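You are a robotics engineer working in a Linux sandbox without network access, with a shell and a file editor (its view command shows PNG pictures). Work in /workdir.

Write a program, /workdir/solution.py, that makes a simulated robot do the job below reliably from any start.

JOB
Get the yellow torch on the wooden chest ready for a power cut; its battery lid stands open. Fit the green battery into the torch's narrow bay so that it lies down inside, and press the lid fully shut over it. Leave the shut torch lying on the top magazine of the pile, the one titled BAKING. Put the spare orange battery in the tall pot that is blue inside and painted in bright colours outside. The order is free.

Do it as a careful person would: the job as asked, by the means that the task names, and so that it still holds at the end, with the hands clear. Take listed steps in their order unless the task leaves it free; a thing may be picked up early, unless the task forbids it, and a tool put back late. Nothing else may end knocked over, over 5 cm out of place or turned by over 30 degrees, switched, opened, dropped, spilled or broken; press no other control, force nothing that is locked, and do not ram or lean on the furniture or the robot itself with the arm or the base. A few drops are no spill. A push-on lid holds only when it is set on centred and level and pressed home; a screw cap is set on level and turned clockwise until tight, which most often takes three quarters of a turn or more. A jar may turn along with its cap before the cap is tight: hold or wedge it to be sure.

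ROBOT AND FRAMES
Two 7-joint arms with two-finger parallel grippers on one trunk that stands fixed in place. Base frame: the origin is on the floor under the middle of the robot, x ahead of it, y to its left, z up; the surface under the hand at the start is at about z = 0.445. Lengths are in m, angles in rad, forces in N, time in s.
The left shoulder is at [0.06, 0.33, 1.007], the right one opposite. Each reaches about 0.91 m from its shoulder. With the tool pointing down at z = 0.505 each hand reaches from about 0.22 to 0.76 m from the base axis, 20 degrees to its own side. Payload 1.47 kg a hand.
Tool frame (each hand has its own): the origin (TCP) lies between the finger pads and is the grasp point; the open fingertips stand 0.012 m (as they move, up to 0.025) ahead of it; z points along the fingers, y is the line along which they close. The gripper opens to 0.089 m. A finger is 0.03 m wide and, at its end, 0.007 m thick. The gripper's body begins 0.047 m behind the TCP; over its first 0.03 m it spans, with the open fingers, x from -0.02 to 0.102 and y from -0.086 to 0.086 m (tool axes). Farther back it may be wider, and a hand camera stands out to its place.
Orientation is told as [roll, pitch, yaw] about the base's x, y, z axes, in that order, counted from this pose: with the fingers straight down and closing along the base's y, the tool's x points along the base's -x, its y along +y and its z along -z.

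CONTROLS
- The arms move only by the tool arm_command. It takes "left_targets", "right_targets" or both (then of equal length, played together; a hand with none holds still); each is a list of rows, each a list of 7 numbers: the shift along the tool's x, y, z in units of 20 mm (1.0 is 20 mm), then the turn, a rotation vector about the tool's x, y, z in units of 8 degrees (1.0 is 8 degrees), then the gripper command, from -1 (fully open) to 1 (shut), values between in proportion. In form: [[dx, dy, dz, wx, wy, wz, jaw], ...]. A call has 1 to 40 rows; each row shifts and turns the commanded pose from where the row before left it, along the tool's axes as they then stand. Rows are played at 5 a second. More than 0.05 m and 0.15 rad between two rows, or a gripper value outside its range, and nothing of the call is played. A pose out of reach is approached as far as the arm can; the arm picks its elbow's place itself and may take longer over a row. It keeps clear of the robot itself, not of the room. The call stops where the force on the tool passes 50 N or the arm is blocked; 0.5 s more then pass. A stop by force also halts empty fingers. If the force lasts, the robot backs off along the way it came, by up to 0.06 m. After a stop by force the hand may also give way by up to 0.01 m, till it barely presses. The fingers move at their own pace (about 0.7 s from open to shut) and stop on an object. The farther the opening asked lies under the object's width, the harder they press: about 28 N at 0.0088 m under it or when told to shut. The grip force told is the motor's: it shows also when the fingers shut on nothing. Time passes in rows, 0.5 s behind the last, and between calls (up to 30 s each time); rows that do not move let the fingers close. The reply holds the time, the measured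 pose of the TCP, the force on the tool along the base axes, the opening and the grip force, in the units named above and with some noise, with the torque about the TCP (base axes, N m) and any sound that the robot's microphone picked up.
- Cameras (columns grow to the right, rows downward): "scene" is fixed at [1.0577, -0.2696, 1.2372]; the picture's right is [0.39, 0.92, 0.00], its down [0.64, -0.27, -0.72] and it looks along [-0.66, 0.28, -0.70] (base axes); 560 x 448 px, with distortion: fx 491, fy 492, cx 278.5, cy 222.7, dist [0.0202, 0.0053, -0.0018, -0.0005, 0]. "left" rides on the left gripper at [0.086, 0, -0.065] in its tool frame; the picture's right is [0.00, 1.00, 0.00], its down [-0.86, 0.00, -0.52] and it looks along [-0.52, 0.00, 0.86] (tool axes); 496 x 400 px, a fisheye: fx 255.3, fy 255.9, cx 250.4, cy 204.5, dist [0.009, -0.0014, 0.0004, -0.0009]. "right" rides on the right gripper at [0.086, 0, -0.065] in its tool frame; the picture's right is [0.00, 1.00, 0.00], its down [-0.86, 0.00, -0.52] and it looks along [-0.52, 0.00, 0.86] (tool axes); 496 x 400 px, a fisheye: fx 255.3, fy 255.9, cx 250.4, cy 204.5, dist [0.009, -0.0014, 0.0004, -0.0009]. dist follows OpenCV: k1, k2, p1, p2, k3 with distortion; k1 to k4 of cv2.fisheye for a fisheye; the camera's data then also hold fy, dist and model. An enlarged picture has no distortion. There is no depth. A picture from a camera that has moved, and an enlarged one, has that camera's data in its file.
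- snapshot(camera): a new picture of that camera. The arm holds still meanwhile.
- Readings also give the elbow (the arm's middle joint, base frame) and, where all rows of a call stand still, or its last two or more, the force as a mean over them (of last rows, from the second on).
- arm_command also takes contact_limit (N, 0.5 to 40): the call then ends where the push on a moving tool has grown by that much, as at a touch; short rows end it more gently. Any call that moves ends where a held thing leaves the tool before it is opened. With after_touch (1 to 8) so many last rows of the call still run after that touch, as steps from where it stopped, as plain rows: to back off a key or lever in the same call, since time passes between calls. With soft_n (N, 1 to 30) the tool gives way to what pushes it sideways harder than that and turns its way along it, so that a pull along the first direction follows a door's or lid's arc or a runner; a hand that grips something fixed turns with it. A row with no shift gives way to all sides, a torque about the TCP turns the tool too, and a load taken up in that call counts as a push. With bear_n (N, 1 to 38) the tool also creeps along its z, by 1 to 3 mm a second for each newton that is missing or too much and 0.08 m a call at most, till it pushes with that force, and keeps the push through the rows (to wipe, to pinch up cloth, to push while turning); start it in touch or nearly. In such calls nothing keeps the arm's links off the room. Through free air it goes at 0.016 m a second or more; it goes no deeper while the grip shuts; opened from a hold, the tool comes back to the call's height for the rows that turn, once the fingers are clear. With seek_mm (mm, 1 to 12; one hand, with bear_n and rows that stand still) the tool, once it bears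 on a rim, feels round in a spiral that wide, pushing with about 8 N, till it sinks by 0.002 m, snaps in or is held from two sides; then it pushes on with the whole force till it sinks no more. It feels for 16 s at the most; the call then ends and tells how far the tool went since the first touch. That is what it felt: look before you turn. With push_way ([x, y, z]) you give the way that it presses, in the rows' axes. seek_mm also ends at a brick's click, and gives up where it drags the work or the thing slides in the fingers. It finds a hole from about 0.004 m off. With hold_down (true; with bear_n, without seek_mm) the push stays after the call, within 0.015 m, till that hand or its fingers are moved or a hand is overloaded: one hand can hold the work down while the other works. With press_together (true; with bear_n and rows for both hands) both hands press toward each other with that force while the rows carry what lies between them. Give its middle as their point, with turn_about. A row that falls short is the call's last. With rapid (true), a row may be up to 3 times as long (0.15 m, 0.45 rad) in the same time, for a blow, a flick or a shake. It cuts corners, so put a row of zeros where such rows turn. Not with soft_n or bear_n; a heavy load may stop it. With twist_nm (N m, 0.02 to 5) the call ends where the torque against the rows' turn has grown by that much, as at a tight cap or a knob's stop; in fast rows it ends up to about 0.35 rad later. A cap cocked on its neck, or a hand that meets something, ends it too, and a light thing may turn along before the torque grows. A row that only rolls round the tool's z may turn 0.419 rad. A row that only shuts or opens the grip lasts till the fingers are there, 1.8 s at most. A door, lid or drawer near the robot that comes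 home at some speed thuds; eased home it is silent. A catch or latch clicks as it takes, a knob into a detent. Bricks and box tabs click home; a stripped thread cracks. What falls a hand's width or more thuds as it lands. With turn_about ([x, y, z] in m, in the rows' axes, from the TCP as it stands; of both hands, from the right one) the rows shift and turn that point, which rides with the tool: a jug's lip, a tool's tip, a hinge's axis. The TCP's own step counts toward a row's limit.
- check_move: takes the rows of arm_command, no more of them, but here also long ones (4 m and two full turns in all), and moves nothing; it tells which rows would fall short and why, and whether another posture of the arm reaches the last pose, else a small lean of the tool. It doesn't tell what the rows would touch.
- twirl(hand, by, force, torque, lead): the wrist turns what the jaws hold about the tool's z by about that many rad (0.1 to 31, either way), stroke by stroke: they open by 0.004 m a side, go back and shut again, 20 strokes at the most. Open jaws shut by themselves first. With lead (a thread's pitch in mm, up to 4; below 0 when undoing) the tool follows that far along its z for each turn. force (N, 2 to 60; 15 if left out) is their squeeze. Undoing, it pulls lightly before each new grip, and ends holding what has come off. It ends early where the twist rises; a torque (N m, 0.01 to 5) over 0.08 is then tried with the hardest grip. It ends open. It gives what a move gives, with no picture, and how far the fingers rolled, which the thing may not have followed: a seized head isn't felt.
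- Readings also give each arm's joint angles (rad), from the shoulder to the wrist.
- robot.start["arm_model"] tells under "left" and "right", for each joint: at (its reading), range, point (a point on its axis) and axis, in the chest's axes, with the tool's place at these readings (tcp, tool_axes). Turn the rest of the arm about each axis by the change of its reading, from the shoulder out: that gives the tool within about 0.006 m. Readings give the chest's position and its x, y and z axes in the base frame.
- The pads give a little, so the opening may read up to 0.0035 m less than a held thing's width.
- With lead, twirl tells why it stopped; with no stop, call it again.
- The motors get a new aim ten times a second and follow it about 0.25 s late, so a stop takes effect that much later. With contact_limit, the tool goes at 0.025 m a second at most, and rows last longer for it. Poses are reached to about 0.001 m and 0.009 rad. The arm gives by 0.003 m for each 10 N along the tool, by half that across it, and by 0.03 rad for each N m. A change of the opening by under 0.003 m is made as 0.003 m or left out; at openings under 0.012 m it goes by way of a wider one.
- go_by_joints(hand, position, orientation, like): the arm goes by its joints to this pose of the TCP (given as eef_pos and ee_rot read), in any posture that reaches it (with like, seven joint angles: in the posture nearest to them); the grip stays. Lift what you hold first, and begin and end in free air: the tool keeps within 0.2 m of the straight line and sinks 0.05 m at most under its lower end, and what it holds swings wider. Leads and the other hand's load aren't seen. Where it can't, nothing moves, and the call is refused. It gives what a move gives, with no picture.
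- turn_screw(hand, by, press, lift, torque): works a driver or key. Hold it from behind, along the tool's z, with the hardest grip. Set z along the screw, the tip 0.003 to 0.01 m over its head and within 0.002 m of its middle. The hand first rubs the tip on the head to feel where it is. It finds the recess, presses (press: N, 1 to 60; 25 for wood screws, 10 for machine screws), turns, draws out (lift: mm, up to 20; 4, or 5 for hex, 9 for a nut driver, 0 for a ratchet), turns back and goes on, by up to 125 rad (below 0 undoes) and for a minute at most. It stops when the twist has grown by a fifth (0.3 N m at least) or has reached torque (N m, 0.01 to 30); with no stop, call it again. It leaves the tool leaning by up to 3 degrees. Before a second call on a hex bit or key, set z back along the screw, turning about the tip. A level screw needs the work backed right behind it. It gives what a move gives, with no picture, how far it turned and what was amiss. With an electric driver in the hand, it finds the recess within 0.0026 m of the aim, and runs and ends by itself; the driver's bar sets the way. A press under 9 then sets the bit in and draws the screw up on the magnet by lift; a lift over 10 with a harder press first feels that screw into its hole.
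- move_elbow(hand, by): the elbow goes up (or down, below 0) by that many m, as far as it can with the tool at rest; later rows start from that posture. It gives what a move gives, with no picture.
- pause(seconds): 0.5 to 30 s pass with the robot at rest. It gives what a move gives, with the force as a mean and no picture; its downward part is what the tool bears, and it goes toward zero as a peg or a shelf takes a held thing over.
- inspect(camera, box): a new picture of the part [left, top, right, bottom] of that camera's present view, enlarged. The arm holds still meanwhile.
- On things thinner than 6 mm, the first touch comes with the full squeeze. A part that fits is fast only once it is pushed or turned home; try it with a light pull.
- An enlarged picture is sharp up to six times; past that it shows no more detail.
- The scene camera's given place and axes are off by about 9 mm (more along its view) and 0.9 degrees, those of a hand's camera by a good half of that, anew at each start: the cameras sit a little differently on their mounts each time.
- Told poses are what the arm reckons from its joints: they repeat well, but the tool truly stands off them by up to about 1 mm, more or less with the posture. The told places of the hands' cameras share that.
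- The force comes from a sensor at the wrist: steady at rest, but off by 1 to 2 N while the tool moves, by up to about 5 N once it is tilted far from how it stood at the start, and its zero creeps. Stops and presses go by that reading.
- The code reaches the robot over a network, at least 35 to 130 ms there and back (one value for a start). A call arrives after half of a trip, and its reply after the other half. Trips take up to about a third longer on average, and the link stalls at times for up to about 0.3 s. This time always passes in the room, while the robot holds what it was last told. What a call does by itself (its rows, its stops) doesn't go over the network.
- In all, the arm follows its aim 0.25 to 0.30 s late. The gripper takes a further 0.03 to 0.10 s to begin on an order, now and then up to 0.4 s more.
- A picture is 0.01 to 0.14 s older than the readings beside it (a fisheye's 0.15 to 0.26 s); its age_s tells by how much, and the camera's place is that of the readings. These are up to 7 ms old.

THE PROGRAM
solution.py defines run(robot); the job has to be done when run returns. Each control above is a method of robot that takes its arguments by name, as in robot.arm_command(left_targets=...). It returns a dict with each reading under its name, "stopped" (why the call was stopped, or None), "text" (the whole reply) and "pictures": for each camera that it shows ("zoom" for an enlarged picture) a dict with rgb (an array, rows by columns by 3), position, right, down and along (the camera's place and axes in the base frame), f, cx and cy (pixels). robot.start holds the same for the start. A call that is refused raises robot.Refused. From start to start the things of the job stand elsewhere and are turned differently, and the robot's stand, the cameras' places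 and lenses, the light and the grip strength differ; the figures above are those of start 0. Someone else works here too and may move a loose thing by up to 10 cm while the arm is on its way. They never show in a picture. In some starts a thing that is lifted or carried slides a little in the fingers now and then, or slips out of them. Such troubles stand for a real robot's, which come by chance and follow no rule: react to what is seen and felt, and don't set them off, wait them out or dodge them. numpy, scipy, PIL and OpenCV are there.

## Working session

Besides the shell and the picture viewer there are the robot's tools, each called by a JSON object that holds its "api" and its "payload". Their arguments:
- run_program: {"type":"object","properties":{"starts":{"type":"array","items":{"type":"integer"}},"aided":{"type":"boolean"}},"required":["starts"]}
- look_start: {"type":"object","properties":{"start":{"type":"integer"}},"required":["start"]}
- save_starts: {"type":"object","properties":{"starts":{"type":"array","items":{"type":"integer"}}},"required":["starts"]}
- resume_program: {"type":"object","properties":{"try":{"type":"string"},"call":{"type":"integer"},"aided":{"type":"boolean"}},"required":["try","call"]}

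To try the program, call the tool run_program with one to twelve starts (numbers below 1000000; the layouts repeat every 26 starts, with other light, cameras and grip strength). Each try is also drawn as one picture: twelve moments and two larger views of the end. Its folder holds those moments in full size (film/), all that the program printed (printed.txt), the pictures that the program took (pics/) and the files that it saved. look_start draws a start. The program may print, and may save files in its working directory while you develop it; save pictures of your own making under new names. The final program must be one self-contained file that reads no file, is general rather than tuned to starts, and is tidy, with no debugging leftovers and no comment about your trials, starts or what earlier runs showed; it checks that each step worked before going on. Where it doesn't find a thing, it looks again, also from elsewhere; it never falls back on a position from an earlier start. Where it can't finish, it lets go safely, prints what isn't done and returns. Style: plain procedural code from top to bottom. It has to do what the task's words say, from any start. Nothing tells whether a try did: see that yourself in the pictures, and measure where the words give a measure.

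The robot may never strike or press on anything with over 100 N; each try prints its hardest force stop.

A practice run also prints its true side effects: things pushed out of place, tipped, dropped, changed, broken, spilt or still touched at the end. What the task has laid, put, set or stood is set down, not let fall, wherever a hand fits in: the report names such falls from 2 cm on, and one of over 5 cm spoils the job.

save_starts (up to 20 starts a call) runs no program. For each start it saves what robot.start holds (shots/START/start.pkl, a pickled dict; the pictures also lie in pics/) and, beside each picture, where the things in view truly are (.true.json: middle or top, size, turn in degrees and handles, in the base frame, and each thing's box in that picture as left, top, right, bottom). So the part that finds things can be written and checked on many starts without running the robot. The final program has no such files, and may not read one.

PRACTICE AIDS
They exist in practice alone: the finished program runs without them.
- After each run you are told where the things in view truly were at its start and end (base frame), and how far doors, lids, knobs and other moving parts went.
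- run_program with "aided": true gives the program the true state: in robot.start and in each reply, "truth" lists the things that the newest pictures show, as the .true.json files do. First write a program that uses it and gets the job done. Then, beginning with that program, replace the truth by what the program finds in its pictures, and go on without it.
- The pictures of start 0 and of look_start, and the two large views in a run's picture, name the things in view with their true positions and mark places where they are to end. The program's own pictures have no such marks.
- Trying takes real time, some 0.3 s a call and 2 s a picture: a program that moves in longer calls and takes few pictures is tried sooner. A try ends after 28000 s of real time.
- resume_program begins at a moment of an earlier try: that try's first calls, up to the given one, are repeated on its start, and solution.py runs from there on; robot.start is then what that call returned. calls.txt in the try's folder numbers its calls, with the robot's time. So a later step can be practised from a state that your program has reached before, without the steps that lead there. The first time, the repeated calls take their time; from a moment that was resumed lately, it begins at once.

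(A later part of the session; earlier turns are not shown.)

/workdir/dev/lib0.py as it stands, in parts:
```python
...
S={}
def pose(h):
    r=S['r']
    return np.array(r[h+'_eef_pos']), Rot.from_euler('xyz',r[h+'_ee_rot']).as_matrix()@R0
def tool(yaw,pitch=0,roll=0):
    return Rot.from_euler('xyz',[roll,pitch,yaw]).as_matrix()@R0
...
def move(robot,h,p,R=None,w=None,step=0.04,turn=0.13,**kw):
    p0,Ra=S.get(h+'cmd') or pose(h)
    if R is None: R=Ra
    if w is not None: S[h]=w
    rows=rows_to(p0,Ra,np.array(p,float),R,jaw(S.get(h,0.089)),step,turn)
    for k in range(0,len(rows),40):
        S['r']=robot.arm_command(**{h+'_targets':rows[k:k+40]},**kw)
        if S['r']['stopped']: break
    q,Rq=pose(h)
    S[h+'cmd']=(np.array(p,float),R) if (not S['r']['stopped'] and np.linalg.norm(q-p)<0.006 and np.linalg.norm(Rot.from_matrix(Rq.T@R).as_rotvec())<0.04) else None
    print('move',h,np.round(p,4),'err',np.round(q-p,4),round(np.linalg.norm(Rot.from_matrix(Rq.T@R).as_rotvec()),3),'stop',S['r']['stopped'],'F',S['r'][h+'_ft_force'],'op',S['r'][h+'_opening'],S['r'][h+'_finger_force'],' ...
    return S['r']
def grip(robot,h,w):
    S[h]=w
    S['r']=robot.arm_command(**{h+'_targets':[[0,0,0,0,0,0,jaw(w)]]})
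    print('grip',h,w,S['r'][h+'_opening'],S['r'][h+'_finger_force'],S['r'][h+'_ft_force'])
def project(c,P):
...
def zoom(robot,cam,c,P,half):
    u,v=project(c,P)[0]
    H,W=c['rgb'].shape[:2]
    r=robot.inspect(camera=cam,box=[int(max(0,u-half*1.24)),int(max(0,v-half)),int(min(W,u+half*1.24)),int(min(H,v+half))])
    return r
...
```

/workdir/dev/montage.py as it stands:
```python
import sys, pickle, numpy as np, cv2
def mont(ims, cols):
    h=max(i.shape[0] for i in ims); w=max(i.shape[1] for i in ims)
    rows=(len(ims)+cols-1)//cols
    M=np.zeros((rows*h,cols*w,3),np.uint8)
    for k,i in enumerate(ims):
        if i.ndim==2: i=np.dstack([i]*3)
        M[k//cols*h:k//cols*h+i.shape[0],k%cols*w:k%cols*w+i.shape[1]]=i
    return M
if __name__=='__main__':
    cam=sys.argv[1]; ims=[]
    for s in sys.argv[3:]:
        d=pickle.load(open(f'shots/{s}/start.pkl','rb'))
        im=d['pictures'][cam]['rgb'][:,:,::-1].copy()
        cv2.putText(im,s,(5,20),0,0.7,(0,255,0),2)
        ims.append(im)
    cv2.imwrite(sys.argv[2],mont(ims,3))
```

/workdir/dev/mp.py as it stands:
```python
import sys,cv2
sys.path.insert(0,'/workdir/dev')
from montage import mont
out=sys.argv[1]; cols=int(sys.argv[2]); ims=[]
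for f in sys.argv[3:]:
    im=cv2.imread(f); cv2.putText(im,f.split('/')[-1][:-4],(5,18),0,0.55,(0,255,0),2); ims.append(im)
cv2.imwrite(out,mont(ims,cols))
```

{"api": "run_program", "payload": {"starts": [0], "aided": true}}

```text
start 0: the program ran to its end; ended at 13 s after 21 calls; force stops 0; side effects: none; picture: runs/004_start0/film.png
truly, at the start (base frame, m): rechargeable battery middle [0.69, -0.061, 0.461], turned -134.0 degrees; battery bay of the torch top [0.489, 0.041, 0.45], turned -114.0 degrees; battery lid of the torch middle [0.534, 0.021, 0.532], turned to 100.0 degrees (shut 0.0, open 100.0); torch middle [0.471, 0.049, 0.473], turned -114.0 degrees; magazine middle [0.519, 0.294, 0.479], turned 91.0 degrees; rechargeable battery middle [0.596, -0.106, 0.461], turned 64.0 degrees; painted pot middle [0.458, -0.235, 0.52], turned 95.0 degrees; magazine middle [0.519, 0.289, 0.471], turned 98.0 degrees; magazine middle [0.519, 0.287, 0.464], turned 90.0 degrees; magazine middle [0.519, 0.294, 0.456], turned 96.0 degrees; torch switch middle [0.436, 0.065, 0.51], turned to -0.0 degrees (shut 0.0, open 50.0); magazine middle [0.519, 0.29, 0.449], turned 94.0 degrees; chest lid middle [0.54, 0.24, 0.428], turned to -0.0 degrees (shut 0.0, open 98.0)
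truly, at the end (base frame, m): rechargeable battery middle [0.69, -0.061, 0.461], turned -134.0 degrees; battery bay of the torch top [0.489, 0.041, 0.45], turned -114.0 degrees; battery lid of the torch middle [0.534, 0.021, 0.532], turned to 100.0 degrees (shut 0.0, open 100.0); torch middle [0.471, 0.049, 0.473], turned -114.0 degrees; magazine middle [0.519, 0.294, 0.479], turned 91.0 degrees; rechargeable battery middle [0.596, -0.106, 0.461], turned 64.0 degrees; painted pot middle [0.458, -0.235, 0.52], turned 95.0 degrees; tv remote channel up key middle [0.452, 0.55, 0.466], slid to -0.0 (shut 0.0, open 0.002); tv remote power key middle [0.416, 0.55, 0.466], slid to -0.0 (shut 0.0, open 0.002); tv remote mute key middle [0.486, 0.55, 0.466], slid to -0.0 (shut 0.0, open 0.002); tv remote middle [0.504, 0.55, 0.455], turned 90.0 degrees; magazine middle [0.519, 0.289, 0.471], turned 98.0 degrees; magazine middle [0.519, 0.287, 0.464], turned 90.0 degrees; disc player remote play key middle [0.436, 0.64, 0.466], slid to -0.0 (shut 0.0, open 0.002); magazine middle [0.519, 0.294, 0.456], turned 96.0 degrees; disc player remote stop key middle [0.472, 0.64, 0.466], slid to -0.0 (shut 0.0, open 0.002)
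truly, parts that move: battery lid of the torch turns from 0 (shut) to 100 (open) degrees: 100 at the start, 100 to 100 on the way, 100 at the end; torch switch turns from 0 (shut) to 50 (open) degrees: -0 at the start, -0 to -0 on the way, -0 at the end; chest lid turns from 0 (shut) to 98 (open) degrees: -0 at the start, -0 to -0 on the way, -0 at the end; tv remote channel up key slides from 0 (shut) to 2 (open) mm: -0 at the start, -0 to -0 on the way, -0 at the end; tv remote power key slides from 0 (shut) to 2 (open) mm: -0 at the start, -0 to -0 on the way, -0 at the end; tv remote mute key slides from 0 (shut) to 2 (open) mm: -0 at the start, -0 to -0 on the way, -0 at the end; disc player remote play key slides from 0 (shut) to 2 (open) mm: -0 at the start, -0 to -0 on the way, -0 at the end; disc player remote stop key slides from 0 (shut) to 2 (open) mm: -0 at the start, -0 to -0 on the way, -0 at the end
res': {}}
CM 0.15 {'stopped': None, 'text': 'every row is in reach', 'every row is in reach': '', 'pictures': {}}
CM 0.42 {'stopped': None, 'text': 'right hand would fall short: row 1 (row 1: the arm would meet the other arm; short by 0.026 m and 0.017 rad; no clear posture reaches the last pose from here; it does with the tool turned by [0.244, -0.087, 0.0] rad about the base axes)', 'right hand would fall short': 'row 1 (row 1: the arm would meet the other arm; short by 0.026 m and 0.017 rad; no clear posture reaches the last pose from here; it does with the tool turned by [0.244, -0.087, 0.0] rad about the base axes)', 'pictures': {}}
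CM 0.45 {'stopped': None, 'text': "right hand would fall short: row 1, 2 (row 1: the arm would meet the robot's body; short by 0.03 m and 0.0 rad; another posture of the arm reaches the last pose)", 'right hand would fall short': "row 1, 2 (row 1: the arm would meet the robot's body; short by 0.03 m and 0.0 rad; another posture of the arm reaches the last pose)", 'pictures': {}}
move left [0.45 0.45 0.84] err [-0.0004  0.0003 -0.0006] 0.005 stop None F [-0.5, -0.1, 0.0] op 0.089 0.0 t 2.4 q [-1.285, 0.0, 0.984, 2.45, 0.005, 0.688, -2.944]
move right [ 0.7  -0.12  0.83] err [0.     0.0002 0.0002] 0.007 stop None F [-0.7, -1.0, -0.1] op 0.089 0.1 t 4.5 q [-0.012, 0.709, 0.552, 1.735, -1.597, 0.824, -1.183]
grip right 0.089 0.089 0.0 [-0.7, -0.9, -0.1]
grip right 0.045 0.0448 0.1 [-0.5, -0.8, 0.0]
grip right 0.031 0.0307 0.1 [-0.7, -0.8, -0.4]
grip right 0.0 0.0 22.2 [-0.8, -0.8, -0.1]
move right [ 0.7  -0.12  0.83] err [-0.0002  0.0007 -0.0003] 0.004 stop None F [-0.4, -0.6, 0.0] op 0.0307 0.1 t 12.3 q [-0.033, 0.723, 0.588, 1.733, -1.614, 0.85, 0.386]
clock: 13.5
left_eef_pos: [0.45, 0.4497, 0.8397]
left_ee_rot: [-0.002, -0.003, 0.501]
left_ft_force: [-0.4, -0.1, 0.4]
left_mean force: [-0.43, -0.15, 0.36]
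left_ft_torque: [0.01, -0.05, 0.01]
left_opening: 0.089
left_finger_force: 0.0
left_joint angles: [-1.281, 0.002, 0.984, 2.447, 0.0, 0.689, -2.939]
left_elbow: [0.1101, 0.3461, 1.2999]
right_eef_pos: [0.7001, -0.1199, 0.8298]
right_ee_rot: [0.808, -0.005, -1.969]
right_ft_force: [-0.7, -0.7, 0.0]
right_mean force: [-0.62, -0.67, 0.07]
right_ft_torque: [0.07, -0.08, 0.1]
right_opening: 0.0307
right_finger_force: 0.0
right_joint angles: [-0.035, 0.723, 0.588, 1.731, -1.614, 0.85, 0.384]
right_elbow: [0.287, -0.309, 1.1979]
chest position: [-0.0, -0.0001, 1.007]
chest axes: [[1.0, 0.0, 0.0], [0.0, 1.0, 0.0], [0.0, 0.0, 1.0]]
```

```bash
cd /workdir; grep ^CM runs/004_start0/printed.txt | cut -c1-330; cat > dev/g.py <<'E'
import sys,pickle,numpy as np,cv2
sys.path.insert(0,'dev')
from lib0 import *
from montage import mont
out=pickle.load(open('runs/004_start0/log.pkl','rb'))
ims=[]
for k,(w,(p,R),c) in enumerate(out):
    im=c['rgb'][:,:,::-1].copy()
    ax=1 if k<4 else 0
    if k<5:
      for a in np.arange(-0.1,0.121,0.02):
        A=project(c,[p+R[:,ax]*a+R[:,2]*0.04,p+R[:,ax]*a-R[:,2]*0.2]).astype(int)
        cv2.line(im,tuple(A[0]),tuple(A[1]),(0,255,0) if abs(a)<1e-6 else (255,255,0),1)
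      for a in np.arange(-0.2,0.041,0.02):
        A=project(c,[p+R[:,ax]*-0.1+R[:,2]*a,p+R[:,ax]*0.12+R[:,2]*a]).astype(int)
        cv2.line(im,tuple(A[0]),tuple(A[1]),(0,255,0) if abs(a)<1e-6 else (255,255,0),1)
    ims.append(im)
cv2.imwrite('dev/m1.png',mont(ims,3))
E
python3 dev/g.py
```

```text
CM 0.17 {'stopped': None, 'text': 'every row is in reach', 'every row is in reach': '', 'pictures': {}}
CM 0.33 {'stopped': None, 'text': 'right hand would fall short: row 2 (row 2: the arm is stretched; short by 0.051 m and 0.0 rad; no clear posture reaches the last pose from here)', 'right hand would fall short': 'row 2 (row 2: the arm is stretched; short by 0.051 m and 0.0 rad; no clear posture reaches the last pose from here)'
CM 0.15 {'stopped': None, 'text': 'every row is in reach', 'every row is in reach': '', 'pictures': {}}
CM 0.27 {'stopped': None, 'text': 'right hand would fall short: row 1, 2 (row 1: joint 7 at its end (1 is at the shoulder); short by 0.061 m and 0.384 rad; another posture of the arm reaches the last pose)', 'right hand would fall short': 'row 1, 2 (row 1: joint 7 at its end (1 is at the shoulder); short by 0.061 m and 0.384 rad
CM 0.15 {'stopped': None, 'text': 'every row is in reach', 'every row is in reach': '', 'pictures': {}}
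CM 0.42 {'stopped': None, 'text': 'right hand would fall short: row 1 (row 1: the arm would meet the other arm; short by 0.026 m and 0.017 rad; no clear posture reaches the last pose from here; it does with the tool turned by [0.244, -0.087, 0.0] rad about the base axes)', 'right hand would fall short': 'row 1 (row 1: the arm wo
CM 0.45 {'stopped': None, 'text': "right hand would fall short: row 1, 2 (row 1: the arm would meet the robot's body; short by 0.03 m and 0.0 rad; another posture of the arm reaches the last pose)", 'right hand would fall short': "row 1, 2 (row 1: the arm would meet the robot's body; short by 0.03 m and 0.0 rad; another posture 
```

View /workdir/dev/m1.png

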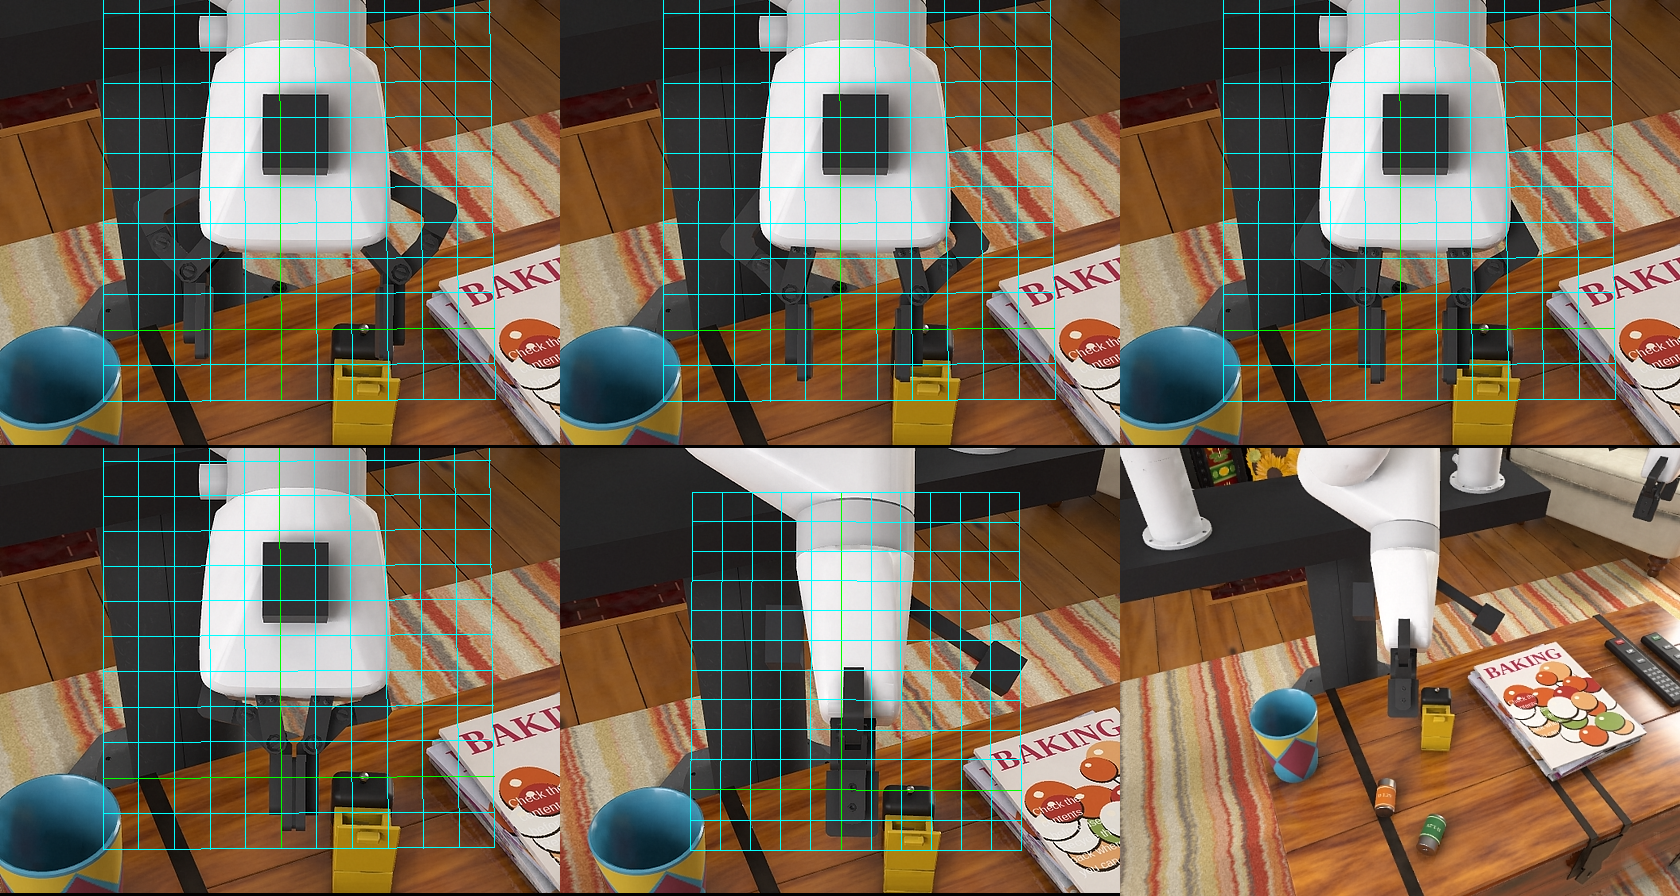

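```bash
cd /workdir; cat dev/lib0.py > solution.py; cat >> solution.py <<'E'
def tip(w): return 0.012+np.sqrt(0.055**2-(w/2-0.009)**2)-0.04204
def show(robot,sc,P,names,half=60):
    r=zoom(robot,'scene',sc,P,half)
    for t in r['truth']:
        if any(n in t['name'] for n in names): print('   ',{k:v for k,v in t.items() if k in('name','centre','yaw','tilt','now','foot_top_z','handles')})
def run(robot):
    S['r']=robot.start
    sc=robot.start['pictures']['scene']
    d=np.radians; Z=np.array([0,0,1.])
    h='right'
    move(robot,'left',[0.40,0.42,0.84],tool(0.8))
    G=np.array([0.69,-0.061,0.4607]); a=d(-44)
    ax=np.array([np.cos(a),np.sin(a),0])
    R=Rot.from_rotvec(ax*d(14)).as_matrix()@tool(a); print(R[:,2])
    zb=tip(0.031)-0.008
    p=G-R[:,2]*zb
    move(robot,h,p-0.06*R[:,2],R,w=0.055)
    robot.snapshot(camera=h)
    move(robot,h,p,R,step=0.015)
    grip(robot,h,0.0)
    move(robot,h,p+0.05*Z,step=0.015)
    robot.snapshot(camera=h)
    show(robot,sc,p,['rech'])
    a=d(-24); u=np.array([np.cos(a),np.sin(a),0]); R=tool(a)
    B=np.array([0.489,0.041,0.488])
    move(robot,h,[0.6,-0.05,0.63])
    move(robot,h,B+0.14*Z,R)
    move(robot,h,B+0.055*Z,R,step=0.02)
    r=robot.snapshot(camera=h); zoom(robot,h,r['pictures'][h],B,70)
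    show(robot,sc,B,['rech','torch'])
    move(robot,h,B+0.015*Z,R,step=0.004,contact_limit=4)
    show(robot,sc,B,['rech','torch'])
    r=robot.snapshot(camera=h); zoom(robot,h,r['pictures'][h],B,70)
    grip(robot,h,0.039)
    move(robot,h,B+0.13*Z,R,step=0.02)
    r=robot.snapshot(camera=h); zoom(robot,h,r['pictures'][h],B,70)
    show(robot,sc,B,['rech','torch'])
    H=np.array([0.527,0.024,0.49])
    t=tip(0)
    move(robot,h,H+0.05*u+(0.11+t)*Z,R,w=0)
    move(robot,h,H+0.05*u+(0.058+t)*Z,R,step=0.02)
    for ang in [100,90,75,60,45,30,15]:
        q=H+0.06*(-u*np.cos(d(ang))+Z*np.sin(d(ang)))+0.004*(u*np.sin(d(ang))+Z*np.cos(d(ang)))+0.015*u+t*Z
        r=move(robot,h,q,R,step=0.006,contact_limit=10)
        show(robot,sc,B,['torch'])
    for z in [0.008,0.004,0.002,0,-0.002]:
        r=move(robot,h,H-0.045*u+(z+t)*Z,R,step=0.003,contact_limit=30)
        print(r['text'].split('chest')[0].split('right_elbow')[1])
        show(robot,sc,B,['torch'])
    move(robot,h,B+0.13*Z,R,step=0.02)
    r=robot.snapshot(camera=h); zoom(robot,h,r['pictures'][h],B,70)
    show(robot,sc,B,['rech','torch'])
    O=np.array([0.596,-0.106,0.4607]); R=tool(d(-26))
    move(robot,h,O+0.17*Z,R,w=0.055)
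    print(S['r'][h+'_joint angles'])
    R=tool(d(-116)); 
    move(robot,h,O+0.17*Z,R)
    R=tool(d(-206))
    move(robot,h,O+0.17*Z,R)
    move(robot,h,O+zb*Z,R,step=0.02)
    grip(robot,h,0)
    move(robot,h,O+0.2*Z,R,step=0.02)
    Pt=np.array([0.458,-0.235,0.595])
    move(robot,h,Pt+0.07*Z,R)
    r=robot.snapshot(camera=h)
    move(robot,h,Pt-0.04*Z,R,step=0.005,contact_limit=3)
    show(robot,sc,Pt,['rech','pot'])
    move(robot,h,pose(h)[0]+0.004*Z,R)
    grip(robot,h,0.037)
    move(robot,h,Pt+0.1*Z,R)
    r=robot.snapshot(camera=h)
    show(robot,sc,Pt,['rech','pot'])
E
```

```text
(no output)
```

{"api": "run_program", "payload": {"starts": [0], "aided": true}}

```text
start 0: the program ran to its end; ended at 65 s after 68 calls; force stops 0; side effects: none; picture: runs/005_start0/film.png
truly, at the start (base frame, m): rechargeable battery middle [0.69, -0.061, 0.461], turned -134.0 degrees; battery bay of the torch top [0.489, 0.041, 0.45], turned -114.0 degrees; battery lid of the torch middle [0.534, 0.021, 0.532], turned to 100.0 degrees (shut 0.0, open 100.0); torch middle [0.471, 0.049, 0.473], turned -114.0 degrees; magazine middle [0.519, 0.294, 0.479], turned 91.0 degrees; rechargeable battery middle [0.596, -0.106, 0.461], turned 64.0 degrees; painted pot middle [0.458, -0.235, 0.52], turned 95.0 degrees; magazine middle [0.519, 0.289, 0.471], turned 98.0 degrees; magazine middle [0.519, 0.287, 0.464], turned 90.0 degrees; magazine middle [0.519, 0.294, 0.456], turned 96.0 degrees; torch switch middle [0.436, 0.065, 0.51], turned to -0.0 degrees (shut 0.0, open 50.0); magazine middle [0.519, 0.29, 0.449], turned 94.0 degrees; chest lid middle [0.54, 0.24, 0.428], turned to -0.0 degrees (shut 0.0, open 98.0)
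truly, at the end (base frame, m): rechargeable battery middle [0.432, 0.068, 0.502], turned -114.0 degrees; battery bay of the torch top [0.431, 0.066, 0.45], turned -114.0 degrees; battery lid of the torch middle [0.458, 0.054, 0.531], turned to 72.9 degrees (shut 0.0, open 100.0); torch middle [0.413, 0.074, 0.473], turned -114.0 degrees; magazine middle [0.519, 0.294, 0.479], turned 91.0 degrees; rechargeable battery middle [0.597, -0.101, 0.461], turned 66.0 degrees; painted pot middle [0.458, -0.235, 0.52], turned 95.0 degrees; torch switch middle [0.378, 0.09, 0.51], turned to -0.0 degrees (shut 0.0, open 50.0); tv remote power key middle [0.416, 0.55, 0.466], slid to -0.0 (shut 0.0, open 0.002); tv remote channel up key middle [0.452, 0.55, 0.466], slid to -0.0 (shut 0.0, open 0.002); tv remote mute key middle [0.486, 0.55, 0.466], slid to -0.0 (shut 0.0, open 0.002); magazine middle [0.519, 0.289, 0.471], turned 98.0 degrees; magazine middle [0.519, 0.287, 0.464], turned 90.0 degrees; tv remote middle [0.504, 0.55, 0.455], turned 90.0 degrees; magazine middle [0.519, 0.294, 0.456], turned 96.0 degrees; magazine middle [0.519, 0.29, 0.449], turned 94.0 degrees
truly, parts that move: battery lid of the torch turns from 0 (shut) to 100 (open) degrees: 100 at the start, 72 to 100 on the way, 72.9 at the end; torch switch turns from 0 (shut) to 50 (open) degrees: -0 at the start, -0 to -0 on the way, -0 at the end; chest lid turns from 0 (shut) to 98 (open) degrees: -0 at the start, -0 to -0 on the way, -0 at the end; tv remote power key slides from 0 (shut) to 2 (open) mm: -0 at the start, -0 to -0 on the way, -0 at the end; tv remote channel up key slides from 0 (shut) to 2 (open) mm: -0 at the start, -0 to -0 on the way, -0 at the end; tv remote mute key slides from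 0 (shut) to 2 (open) mm: -0 at the start, -0 to -0 on the way, -0 at the end; chest hasp turns from 0 (shut) to 150 (open) degrees: 0 at the start, 0 to 0 on the way, 0 at the end
0.866, 0.716, -1.785]
move right [ 0.596  -0.106   0.6307] err [-0.0009  0.0014 -0.0002] 0.007 stop None F [0.0, -0.1, 0.2] op 0.055 0.1 t 45.7 q [0.091, 0.99, 0.333, 1.658, -0.511, 0.583, -0.405]
move right [ 0.596  -0.106   0.6307] err [-0.0002  0.0004 -0.0006] 0.006 stop None F [0.2, -0.3, 0.3] op 0.055 0.1 t 49.0 q [0.344, 0.946, 0.054, 1.679, -0.086, 0.52, 0.899]
move right [ 0.596  -0.106   0.4773] err [-0.001   0.0007 -0.0006] 0.008 stop None F [-0.1, -0.3, -0.1] op 0.055 0.1 t 51.4 q [0.367, 1.393, 0.033, 1.342, -0.077, 0.408, 0.89]
grip right 0 0.0326 28.2 [0.1, 0.1, 0.1]
move right [ 0.596  -0.106   0.6607] err [-1.000e-04  1.200e-03 -1.055e-01] 0.008 stop stopped in row 5 (right hand): the held thing left the tool; the commanded pose is now the measured one F [-0.1, 0.3, 0.2] op 0.0 22.0 t 54.1 q [0.363, 1.15, 0.035, 1.552, -0.072, 0.442, 0.888]
move right [ 0.458 -0.235  0.665] err [-0.0003  0.     -0.0001] 0.005 stop None F [0.3, -0.2, -0.2] op 0.0 22.4 t 56.1 q [0.195, 0.527, 0.024, 2.426, -0.093, 0.187, 0.764]
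move right [ 0.458 -0.235  0.555] err [0.0003 0.0009 0.0048] 0.005 stop stopped in row 23 (right hand): the force on the tool changed by as much as was asked; the commanded pose now lies on the row's line, as far along as the tool got F [-0.6, -0.9, 1.4] op 0.0 22.6 t 61.5 q [0.227, 0.892, -0.005, 2.265, -0.087, -0.017, 0.766]
    {'name': 'rechargeable battery', 'centre': [0.432, 0.068, 0.502], 'yaw': -114.0, 'tilt': 15, 'foot_top_z': [0.482, 0.521]}
    {'name': 'rechargeable battery', 'centre': [0.597, -0.101, 0.461], 'yaw': 66.0, 'tilt': 36, 'foot_top_z': [0.438, 0.483]}
    {'name': 'painted pot', 'centre': [0.458, -0.235, 0.52], 'yaw': 95.0, 'tilt': 0, 'foot_top_z': [0.445, 0.595]}
move right [ 0.4583 -0.2341  0.5638] err [-0.0004 -0.001   0.0006] 0.006 stop None F [0.0, -0.1, -0.1] op 0.0 22.1 t 62.4 q [0.215, 0.876, 0.002, 2.271, -0.089, 0.002, 0.759]
grip right 0.037 0.0368 0.0 [0.1, -0.2, 0.0]
move right [ 0.458 -0.235  0.695] err [-0.0004 -0.0012  0.0007] 0.003 stop None F [0.0, -0.5, -0.2] op 0.0368 0.2 t 65.1 q [0.176, 0.422, 0.044, 2.454, -0.063, 0.265, 0.731]
    {'name': 'rechargeable battery', 'centre': [0.432, 0.068, 0.502], 'yaw': -114.0, 'tilt': 15, 'foot_top_z': [0.482, 0.521]}
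    {'name': 'rechargeable battery', 'centre': [0.597, -0.101, 0.461], 'yaw': 66.0, 'tilt': 36, 'foot_top_z': [0.438, 0.483]}
    {'name': 'painted pot', 'centre': [0.458, -0.235, 0.52], 'yaw': 95.0, 'tilt': 0, 'foot_top_z': [0.445, 0.595]}
```

```bash
cd /workdir; cut -c1-260 runs/005_start0/printed.txt | sed "s/'//g" | grep -v "switch" | head -90; ls runs/005_start0/pics/*.png | tr '\n' ' '
```

```text
move left [0.4  0.42 0.84] err [-0.0006  0.0004 -0.0004] 0.002 stop None F [-0.8, 0.0, 0.0] op 0.089 0.0 t 2.4 q [-1.108, -0.265, 0.871, 2.632, 0.316, 0.709, -2.84]
[ 0.16805307  0.17402405 -0.97029573]
move right [ 0.6771 -0.0743  0.535 ] err [0.0013 0.0003 0.0001] 0.003 stop None F [0.4, 0.0, -0.5] op 0.0547 0.1 t 5.6 q [-0.007, 1.489, 0.515, 1.164, -0.841, 0.456, -1.621]
move right [ 0.6872 -0.0639  0.4768] err [ 0.0003 -0.0008  0.0002] 0.003 stop None F [-0.1, -0.2, 0.2] op 0.0547 0.0 t 7.8 q [0.096, 1.747, 0.55, 0.803, -0.778, 0.517, -1.754]
grip right 0.0 0.0317 28.3 [0.2, -0.2, 0.0]
move right [ 0.6872 -0.0639  0.5268] err [-0.0001 -0.0004  0.0006] 0.002 stop None F [0.1, -0.1, -1.3] op 0.0317 28.1 t 10.4 q [0.035, 1.55, 0.525, 1.052, -0.806, 0.492, -1.665]
    {name: rechargeable battery, centre: [0.69, -0.06, 0.511], yaw: -134.0, tilt: 1, foot_top_z: [0.495, 0.527]}
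    {name: rechargeable battery, centre: [0.596, -0.106, 0.461], yaw: 64.0, tilt: 0, foot_top_z: [0.445, 0.476]}
move right [ 0.6  -0.05  0.63] err [ 0.0001 -0.0002  0.0002] 0.002 stop None F [0.2, 0.1, -0.6] op 0.0317 27.4 t 12.0 q [-0.044, 1.073, 0.497, 1.7, -0.946, 0.356, -1.323]
move right [0.489 0.041 0.628] err [ 0.0014 -0.0011  0.0002] 0.004 stop None F [0.0, -0.5, -0.7] op 0.0317 28.1 t 13.4 q [0.171, 1.068, 0.595, 1.682, -0.895, 0.684, -1.466]
move right [0.489 0.041 0.543] err [0.0006 0.0007 0.0008] 0.004 stop None F [-0.1, 0.2, -1.1] op 0.0317 28.0 t 15.0 q [0.255, 1.276, 0.497, 1.527, -0.953, 0.593, -1.449]
    {name: rechargeable battery, centre: [0.49, 0.042, 0.526], yaw: -114.0, tilt: 15, foot_top_z: [0.507, 0.546]}
    {name: battery bay of the torch, yaw: -114.0}
    {name: battery lid of the torch, centre: [0.534, 0.021, 0.532], handles: [[0.545, 0.016, 0.559]], now: 100.0}
    {name: torch, centre: [0.471, 0.049, 0.473], yaw: -114.0, tilt: 0, foot_top_z: [0.445, 0.501]}
    {name: rechargeable battery, centre: [0.596, -0.106, 0.461], yaw: 64.0, tilt: 0, foot_top_z: [0.445, 0.476]}
move right [0.489 0.041 0.503] err [0.0002 0.0002 0.0163] 0.004 stop stopped in row 9 (right hand): the force on the tool changed by as much as was asked; the commanded pose now lies on the rows line, as far along as the tool got F [-0.1, 0.0, -2.4] op 0.0317
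    {name: rechargeable battery, centre: [0.49, 0.042, 0.503], yaw: -114.0, tilt: 15, foot_top_z: [0.483, 0.522]}
    {name: battery bay of the torch, yaw: -114.0}
    {name: battery lid of the torch, centre: [0.533, 0.02, 0.533], handles: [[0.544, 0.015, 0.559]], now: 100.0}
    {name: torch, centre: [0.47, 0.049, 0.474], yaw: -114.0, tilt: 0, foot_top_z: [0.446, 0.502]}
    {name: rechargeable battery, centre: [0.596, -0.106, 0.461], yaw: 64.0, tilt: 0, foot_top_z: [0.445, 0.476]}
grip right 0.039 0.0387 0.0 [0.1, 0.0, 0.1]
move right [0.489 0.041 0.618] err [0.0001 0.0015 0.0006] 0.005 stop None F [0.1, -0.2, 0.4] op 0.0387 0.1 t 21.0 q [0.176, 1.101, 0.595, 1.658, -0.906, 0.688, -1.466]
    {name: rechargeable battery, centre: [0.49, 0.043, 0.502], yaw: -114.0, tilt: 15, foot_top_z: [0.482, 0.521]}
    {name: battery bay of the torch, yaw: -114.0}
    {name: battery lid of the torch, centre: [0.534, 0.02, 0.532], handles: [[0.545, 0.015, 0.559]], now: 100.0}
    {name: torch, centre: [0.471, 0.049, 0.473], yaw: -114.0, tilt: 0, foot_top_z: [0.445, 0.501]}
    {name: rechargeable battery, centre: [0.596, -0.106, 0.461], yaw: 64.0, tilt: 0, foot_top_z: [0.445, 0.476]}
move right [0.5727 0.0037 0.6242] err [-0.0005  0.001  -0.001 ] 0.006 stop None F [-0.1, -0.4, 0.2] op 0.0 22.6 t 23.2 q [0.108, 1.185, 0.604, 1.447, -0.838, 0.785, -1.689]
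move right [0.5727 0.0037 0.5722] err [ 0.0003  0.0011 -0.0005] 0.006 stop None F [0.1, 0.3, 0.3] op 0.0 22.2 t 24.4 q [0.154, 1.309, 0.555, 1.347, -0.859, 0.738, -1.696]
move right [0.5538 0.0121 0.5726] err [-0.      0.0003 -0.0003] 0.005 stop None F [0.1, -0.3, 0.2] op 0.0 22.9 t 25.8 q [0.164, 1.278, 0.546, 1.415, -0.874, 0.707, -1.642]
    {name: battery bay of the torch, yaw: -114.0}
    {name: battery lid of the torch, centre: [0.529, 0.023, 0.532], handles: [[0.537, 0.019, 0.561]], now: 92.6}
    {name: torch, centre: [0.471, 0.049, 0.473], yaw: -114.0, tilt: 0, foot_top_z: [0.445, 0.501]}
move right [0.5444 0.0163 0.5742] err [-0.0004  0.0005 -0.0001] 0.005 stop None F [0.5, -0.6, 0.2] op 0.0 23.1 t 27.0 q [0.171, 1.258, 0.545, 1.449, -0.88, 0.695, -1.614]
    {name: battery bay of the torch, yaw: -114.0}
    {name: battery lid of the torch, centre: [0.523, 0.025, 0.532], handles: [[0.526, 0.024, 0.561]], now: 83.5}
    {name: torch, centre: [0.471, 0.049, 0.473], yaw: -114.0, tilt: 0, foot_top_z: [0.445, 0.501]}
move right [0.53   0.0226 0.5732] err [-0.0004  0.0006 -0.0003] 0.005 stop None F [0.4, -0.1, -0.1] op 0.0 22.2 t 28.3 q [0.169, 1.253, 0.56, 1.485, -0.92, 0.688, -1.562]
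    {name: battery bay of the torch, yaw: -114.0}
    {name: battery lid of the torch, centre: [0.513, 0.03, 0.53], handles: [[0.511, 0.03, 0.56]], now: 72.0}
    {name: torch, centre: [0.469, 0.05, 0.473], yaw: -114.0, tilt: 0, foot_top_z: [0.445, 0.501]}
move right [0.5165 0.0287 0.5682] err [-0.0008  0.0007 -0.0003] 0.005 stop None F [0.9, -0.3, 0.3] op 0.0 22.4 t 29.6 q [0.188, 1.25, 0.55, 1.511, -0.932, 0.665, -1.524]
    {name: battery bay of the torch, yaw: -114.0}
    {name: battery lid of the torch, centre: [0.499, 0.036, 0.531], handles: [[0.498, 0.037, 0.56]], now: 72.3}
    {name: torch, centre: [0.455, 0.056, 0.473], yaw: -114.0, tilt: 0, foot_top_z: [0.445, 0.501]}
move right [0.5045 0.034  0.5595] err [-0.0009  0.0005 -0.0002] 0.005 stop None F [0.6, -0.4, 0.2] op 0.0 22.7 t 31.0 q [0.209, 1.258, 0.538, 1.524, -0.946, 0.644, -1.492]
    {name: battery bay of the torch, yaw: -114.0}
    {name: battery lid of the torch, centre: [0.487, 0.042, 0.531], handles: [[0.486, 0.042, 0.56]], now: 72.8}
    {name: torch, centre: [0.442, 0.062, 0.473], yaw: -114.0, tilt: 0, foot_top_z: [0.445, 0.501]}
move right [0.4951 0.0382 0.5477] err [-0.0004  0.0005  0.0001] 0.005 stop None F [0.9, -0.1, 0.6] op 0.0 22.3 t 32.4 q [0.23, 1.278, 0.522, 1.52, -0.958, 0.621, -1.464]
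    {name: battery bay of the torch, yaw: -114.0}
    {name: battery lid of the torch, centre: [0.477, 0.046, 0.531], handles: [[0.476, 0.047, 0.56]], now: 72.5}
    {name: torch, centre: [0.433, 0.066, 0.473], yaw: -114.0, tilt: 0, foot_top_z: [0.445, 0.501]}
move right [0.4887 0.0411 0.5336] err [-0.0009  0.0006 -0.0003] 0.005 stop None F [0.9, -0.2, 0.3] op 0.0 22.5 t 33.6 q [0.253, 1.309, 0.506, 1.501, -0.969, 0.604, -1.449]
    {name: battery bay of the torch, yaw: -114.0}
    {name: battery lid of the torch, centre: [0.466, 0.051, 0.531], handles: [[0.465, 0.051, 0.56]], now: 72.6}
    {name: torch, centre: [0.422, 0.071, 0.473], yaw: -114.0, tilt: 0, foot_top_z: [0.445, 0.501]}
move right [0.4859 0.0423 0.5222] err [-0.0002  0.0008  0.0004] 0.005 stop None F [0.8, 0.0, 0.9] op 0.0 22.4 t 35.1 q [0.267, 1.337, 0.496, 1.48, -0.974, 0.593, -1.443]
: [0.3391, -0.228, 1.0301]
right joints allow a turn about the tools z of: [5.585, -1.745]

    {name: battery bay of the torch, yaw: -114.0}
    {name: battery lid of the torch, centre: [0.461, 0.054, 0.531], handles: [[0.46, 0.054, 0.56]], now: 72.7}
    {name: torch, centre: [0.416, 0.073, 0.473], yaw: -114.0, tilt: 0, foot_top_z: [0.445, 0.501]}
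move right [0.4859 0.0423 0.5182] err [-0.002   0.0008 -0.0003] 0.007 stop None F [0.4, -0.7, 0.5] op 0.0 21.8 t 36.1 q [0.271, 1.347, 0.49, 1.471, -0.976, 0.588, -1.442]
: [0.3392, -0.227, 1.027]
right joints allow a turn about the tools z of: [5.585, -1.745]

    {name: battery bay of the torch, yaw: -114.0}
    {name: battery lid of the torch, centre: [0.458, 0.055, 0.531], handles: [[0.457, 0.055, 0.56]], now: 72.8}
    {name: torch, centre: [0.414, 0.075, 0.473], yaw: -114.0, tilt: 0, foot_top_z: [0.445, 0.501]}
move right [0.4859 0.0423 0.5162] err [-0.0011  0.0007  0.0004] 0.005 stop None F [-0.1, -0.3, 0.0] op 0.0 23.1 t 37.0 q [0.272, 1.351, 0.49, 1.466, -0.976, 0.588, -1.443]
: [0.339, -0.2269, 1.0262]
right joints allow a turn about the tools z of: [5.585, -1.745]

    {name: battery bay of the torch, yaw: -114.0}
    {name: battery lid of the torch, centre: [0.458, 0.055, 0.531], handles: [[0.457, 0.055, 0.56]], now: 72.8}
    {name: torch, centre: [0.414, 0.075, 0.473], yaw: -114.0, tilt: 0, foot_top_z: [0.445, 0.501]}
move right [0.4859 0.0423 0.5142] err [-0.001   0.0009  0.0003] 0.005 stop None F [-0.1, -0.5, 0.8] op 0.0 22.5 t 37.9 q [0.274, 1.358, 0.489, 1.459, -0.976, 0.586, -1.445]
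: [0.3381, -0.2261, 1.0241]
right joints allow a turn about the tools z of: [5.585, -1.745]

    {name: battery bay of the torch, yaw: -114.0}
    {name: battery lid of the torch, centre: [0.458, 0.055, 0.531], handles: [[0.457, 0.055, 0.56]], now: 72.6}
    {name: torch, centre: [0.414, 0.075, 0.473], yaw: -114.0, tilt: 0, foot_top_z: [0.445, 0.501]}
move right [0.4859 0.0423 0.5122] err [-0.0006  0.0008  0.0007] 0.006 stop None F [0.1, -0.2, 0.7] op 0.0 22.4 t 38.7 q [0.274, 1.363, 0.489, 1.454, -0.974, 0.586, -1.447]
: [0.338, -0.226, 1.022]
right joints allow a turn about the tools z of: [5.585, -1.745]
runs/005_start0/pics/000_left.png runs/005_start0/pics/000_right.png runs/005_start0/pics/000_scene.png runs/005_start0/pics/004_right.png runs/005_start0/pics/008_right.png runs/005_start0/pics/009_zoom.png runs/005_start0/pics/014_right.png runs/005_start0/pics/015_zoom.png runs/005_start0/pics/016_zoom.png runs/005_start0/pics/019_zoom.png runs/005_start0/pics/020_right.png runs/005_start0/pics/021_zoom.png runs/005_start0/pics/024_right.png runs/005_start0/pics/025_zoom.png runs/005_start0/pics/026_zoom.png runs/005_start0/pics/031_zoom.png runs/005_start0/pics/033_zoom.png runs/005_start0/pics/036_zoom.png runs/005_start0/pics/038_zoom.png runs/005_start0/pics/040_zoom.png runs/005_start0/pics/042_zoom.png runs/005_start0/pics/045_zoom.png runs/005_start0/pics/047_zoom.png runs/005_start0/pics/049_zoom.png runs/005_start0/pics/051_zoom.png runs/005_start0/pics/053_zoom.png runs/005_start0/pics/056_zoom.png runs/005_start0/pics/058_right.png runs/005_start0/pics/059_zoom.png runs/005_start0/pics/060_zoom.png runs/005_start0/pics/070_right.png runs/005_start0/pics/073_zoom.png runs/005_start0/pics/077_right.png runs/005_start0/pics/078_zoom.png 
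```

```bash
cd /workdir; P=runs/005_start0/pics; python3 dev/mp.py dev/m1.png 3 $P/008_right.png $P/015_zoom.png $P/021_zoom.png $P/019_zoom.png $P/025_zoom.png $P/073_zoom.png; grep -n "0.555" runs/005_start0/printed.txt | cut -c1-200
```

```text
34:move right [0.5727 0.0037 0.5722] err [ 0.0003  0.0011 -0.0005] 0.006 stop None F [0.1, 0.3, 0.3] op 0.0 22.2 t 24.4 q [0.154, 1.309, 0.555, 1.347, -0.859, 0.738, -1.696]
125:move right [ 0.458 -0.235  0.555] err [0.0003 0.0009 0.0048] 0.005 stop stopped in row 23 (right hand): the force on the tool changed by as much as was asked; the commanded pose now lies on the ro
```

View /workdir/dev/m1.png

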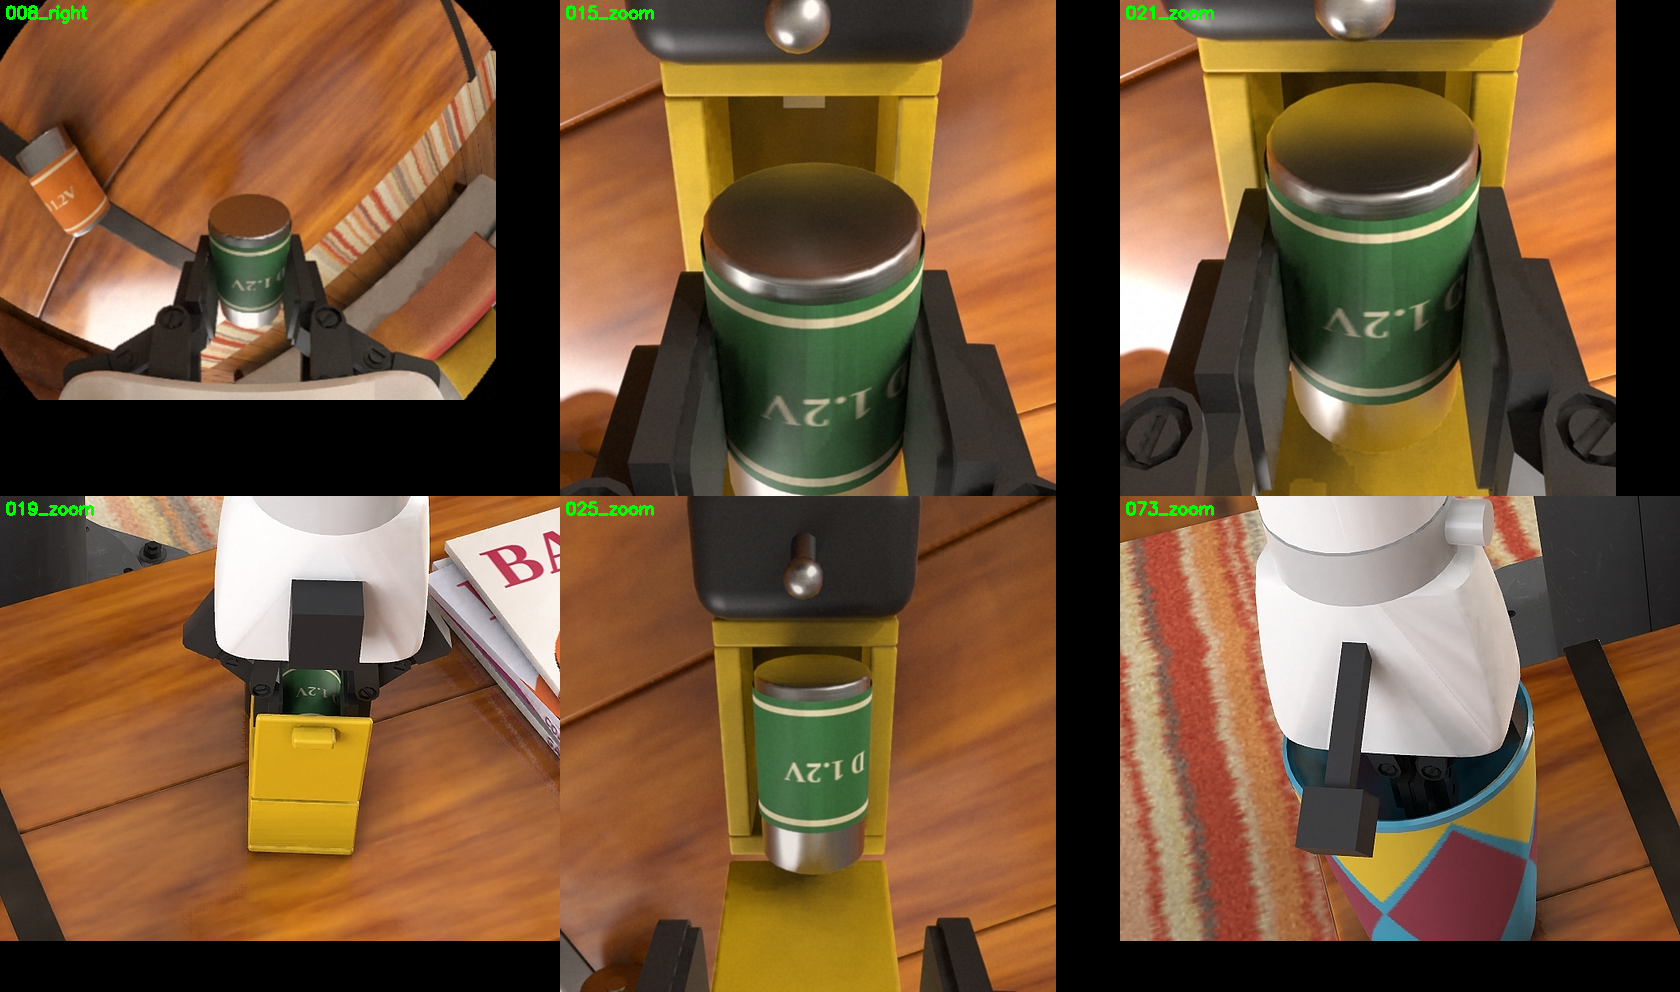

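```bash
cd /workdir; sed -n 8,22p runs/005_start0/calls.txt; cat >> dev/lib0.py <<'E'
def tip(w): return 0.012+np.sqrt(0.055**2-(w/2-0.009)**2)-0.04204
def show(robot,sc,P,names,half=60):
    r=zoom(robot,'scene',sc,P,half)
    for t in r['truth']:
        if any(n in t['name'] for n in names) and 'switch' not in t['name'] and 'bay' not in t['name']: print('   ',t['name'][:12],*[(v) for k,v in t.items() if k in('centre','yaw','tilt','now','foot_top_z')])
E
sed -i "s/'stop',S\['r'\]\['stopped'\]/'stop',str(S['r']['stopped'])[:70]/" dev/lib0.py
cat dev/lib0.py > solution.py; cat >> solution.py <<'E'
def run(robot):
    S['r']=robot.pause(seconds=0.5)
    sc=robot.snapshot(camera='scene')['pictures']['scene']
    d=np.radians; Z=np.array([0,0,1.])
    h='right'; S[h]=0
    a=d(-24); u=np.array([np.cos(a),np.sin(a),0]); R=tool(a)
    B=np.array([0.489,0.041,0.0])
    for z in [0.524,0.521,0.519,0.517,0.515,0.513,0.511,0.509,0.507,0.505]:
        r=move(robot,h,B+z*Z,R,step=0.003)
        print('  torque',r[h+'_ft_torque'])
        if z in (0.519,0.515,0.511,0.505): show(robot,sc,B+0.49*Z,['rech','torch'],40)
        if r[h+'_ft_force'][2]>32: break
    r=robot.snapshot(camera=h); zoom(robot,h,r['pictures'][h],B+0.49*Z,70)
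    move(robot,h,pose(h)[0]+0.002*Z,R)
    grip(robot,h,0.039)
    move(robot,h,B+0.6*Z,R,step=0.02)
    r=robot.snapshot(camera=h); zoom(robot,h,r['pictures'][h],B+0.49*Z,70)
    show(robot,sc,B+0.49*Z,['rech','torch'],40)
E
```

```text
8 10.5 s inspect
9 12.0 s arm_command
10 13.4 s arm_command
11 15.0 s arm_command
12 15.1 s snapshot
13 15.1 s inspect
14 15.2 s inspect
15 17.5 s arm_command
16 17.5 s inspect
17 17.6 s snapshot
18 17.7 s inspect
19 18.7 s arm_command
20 21.0 s arm_command
21 21.1 s snapshot
22 21.1 s inspect
```

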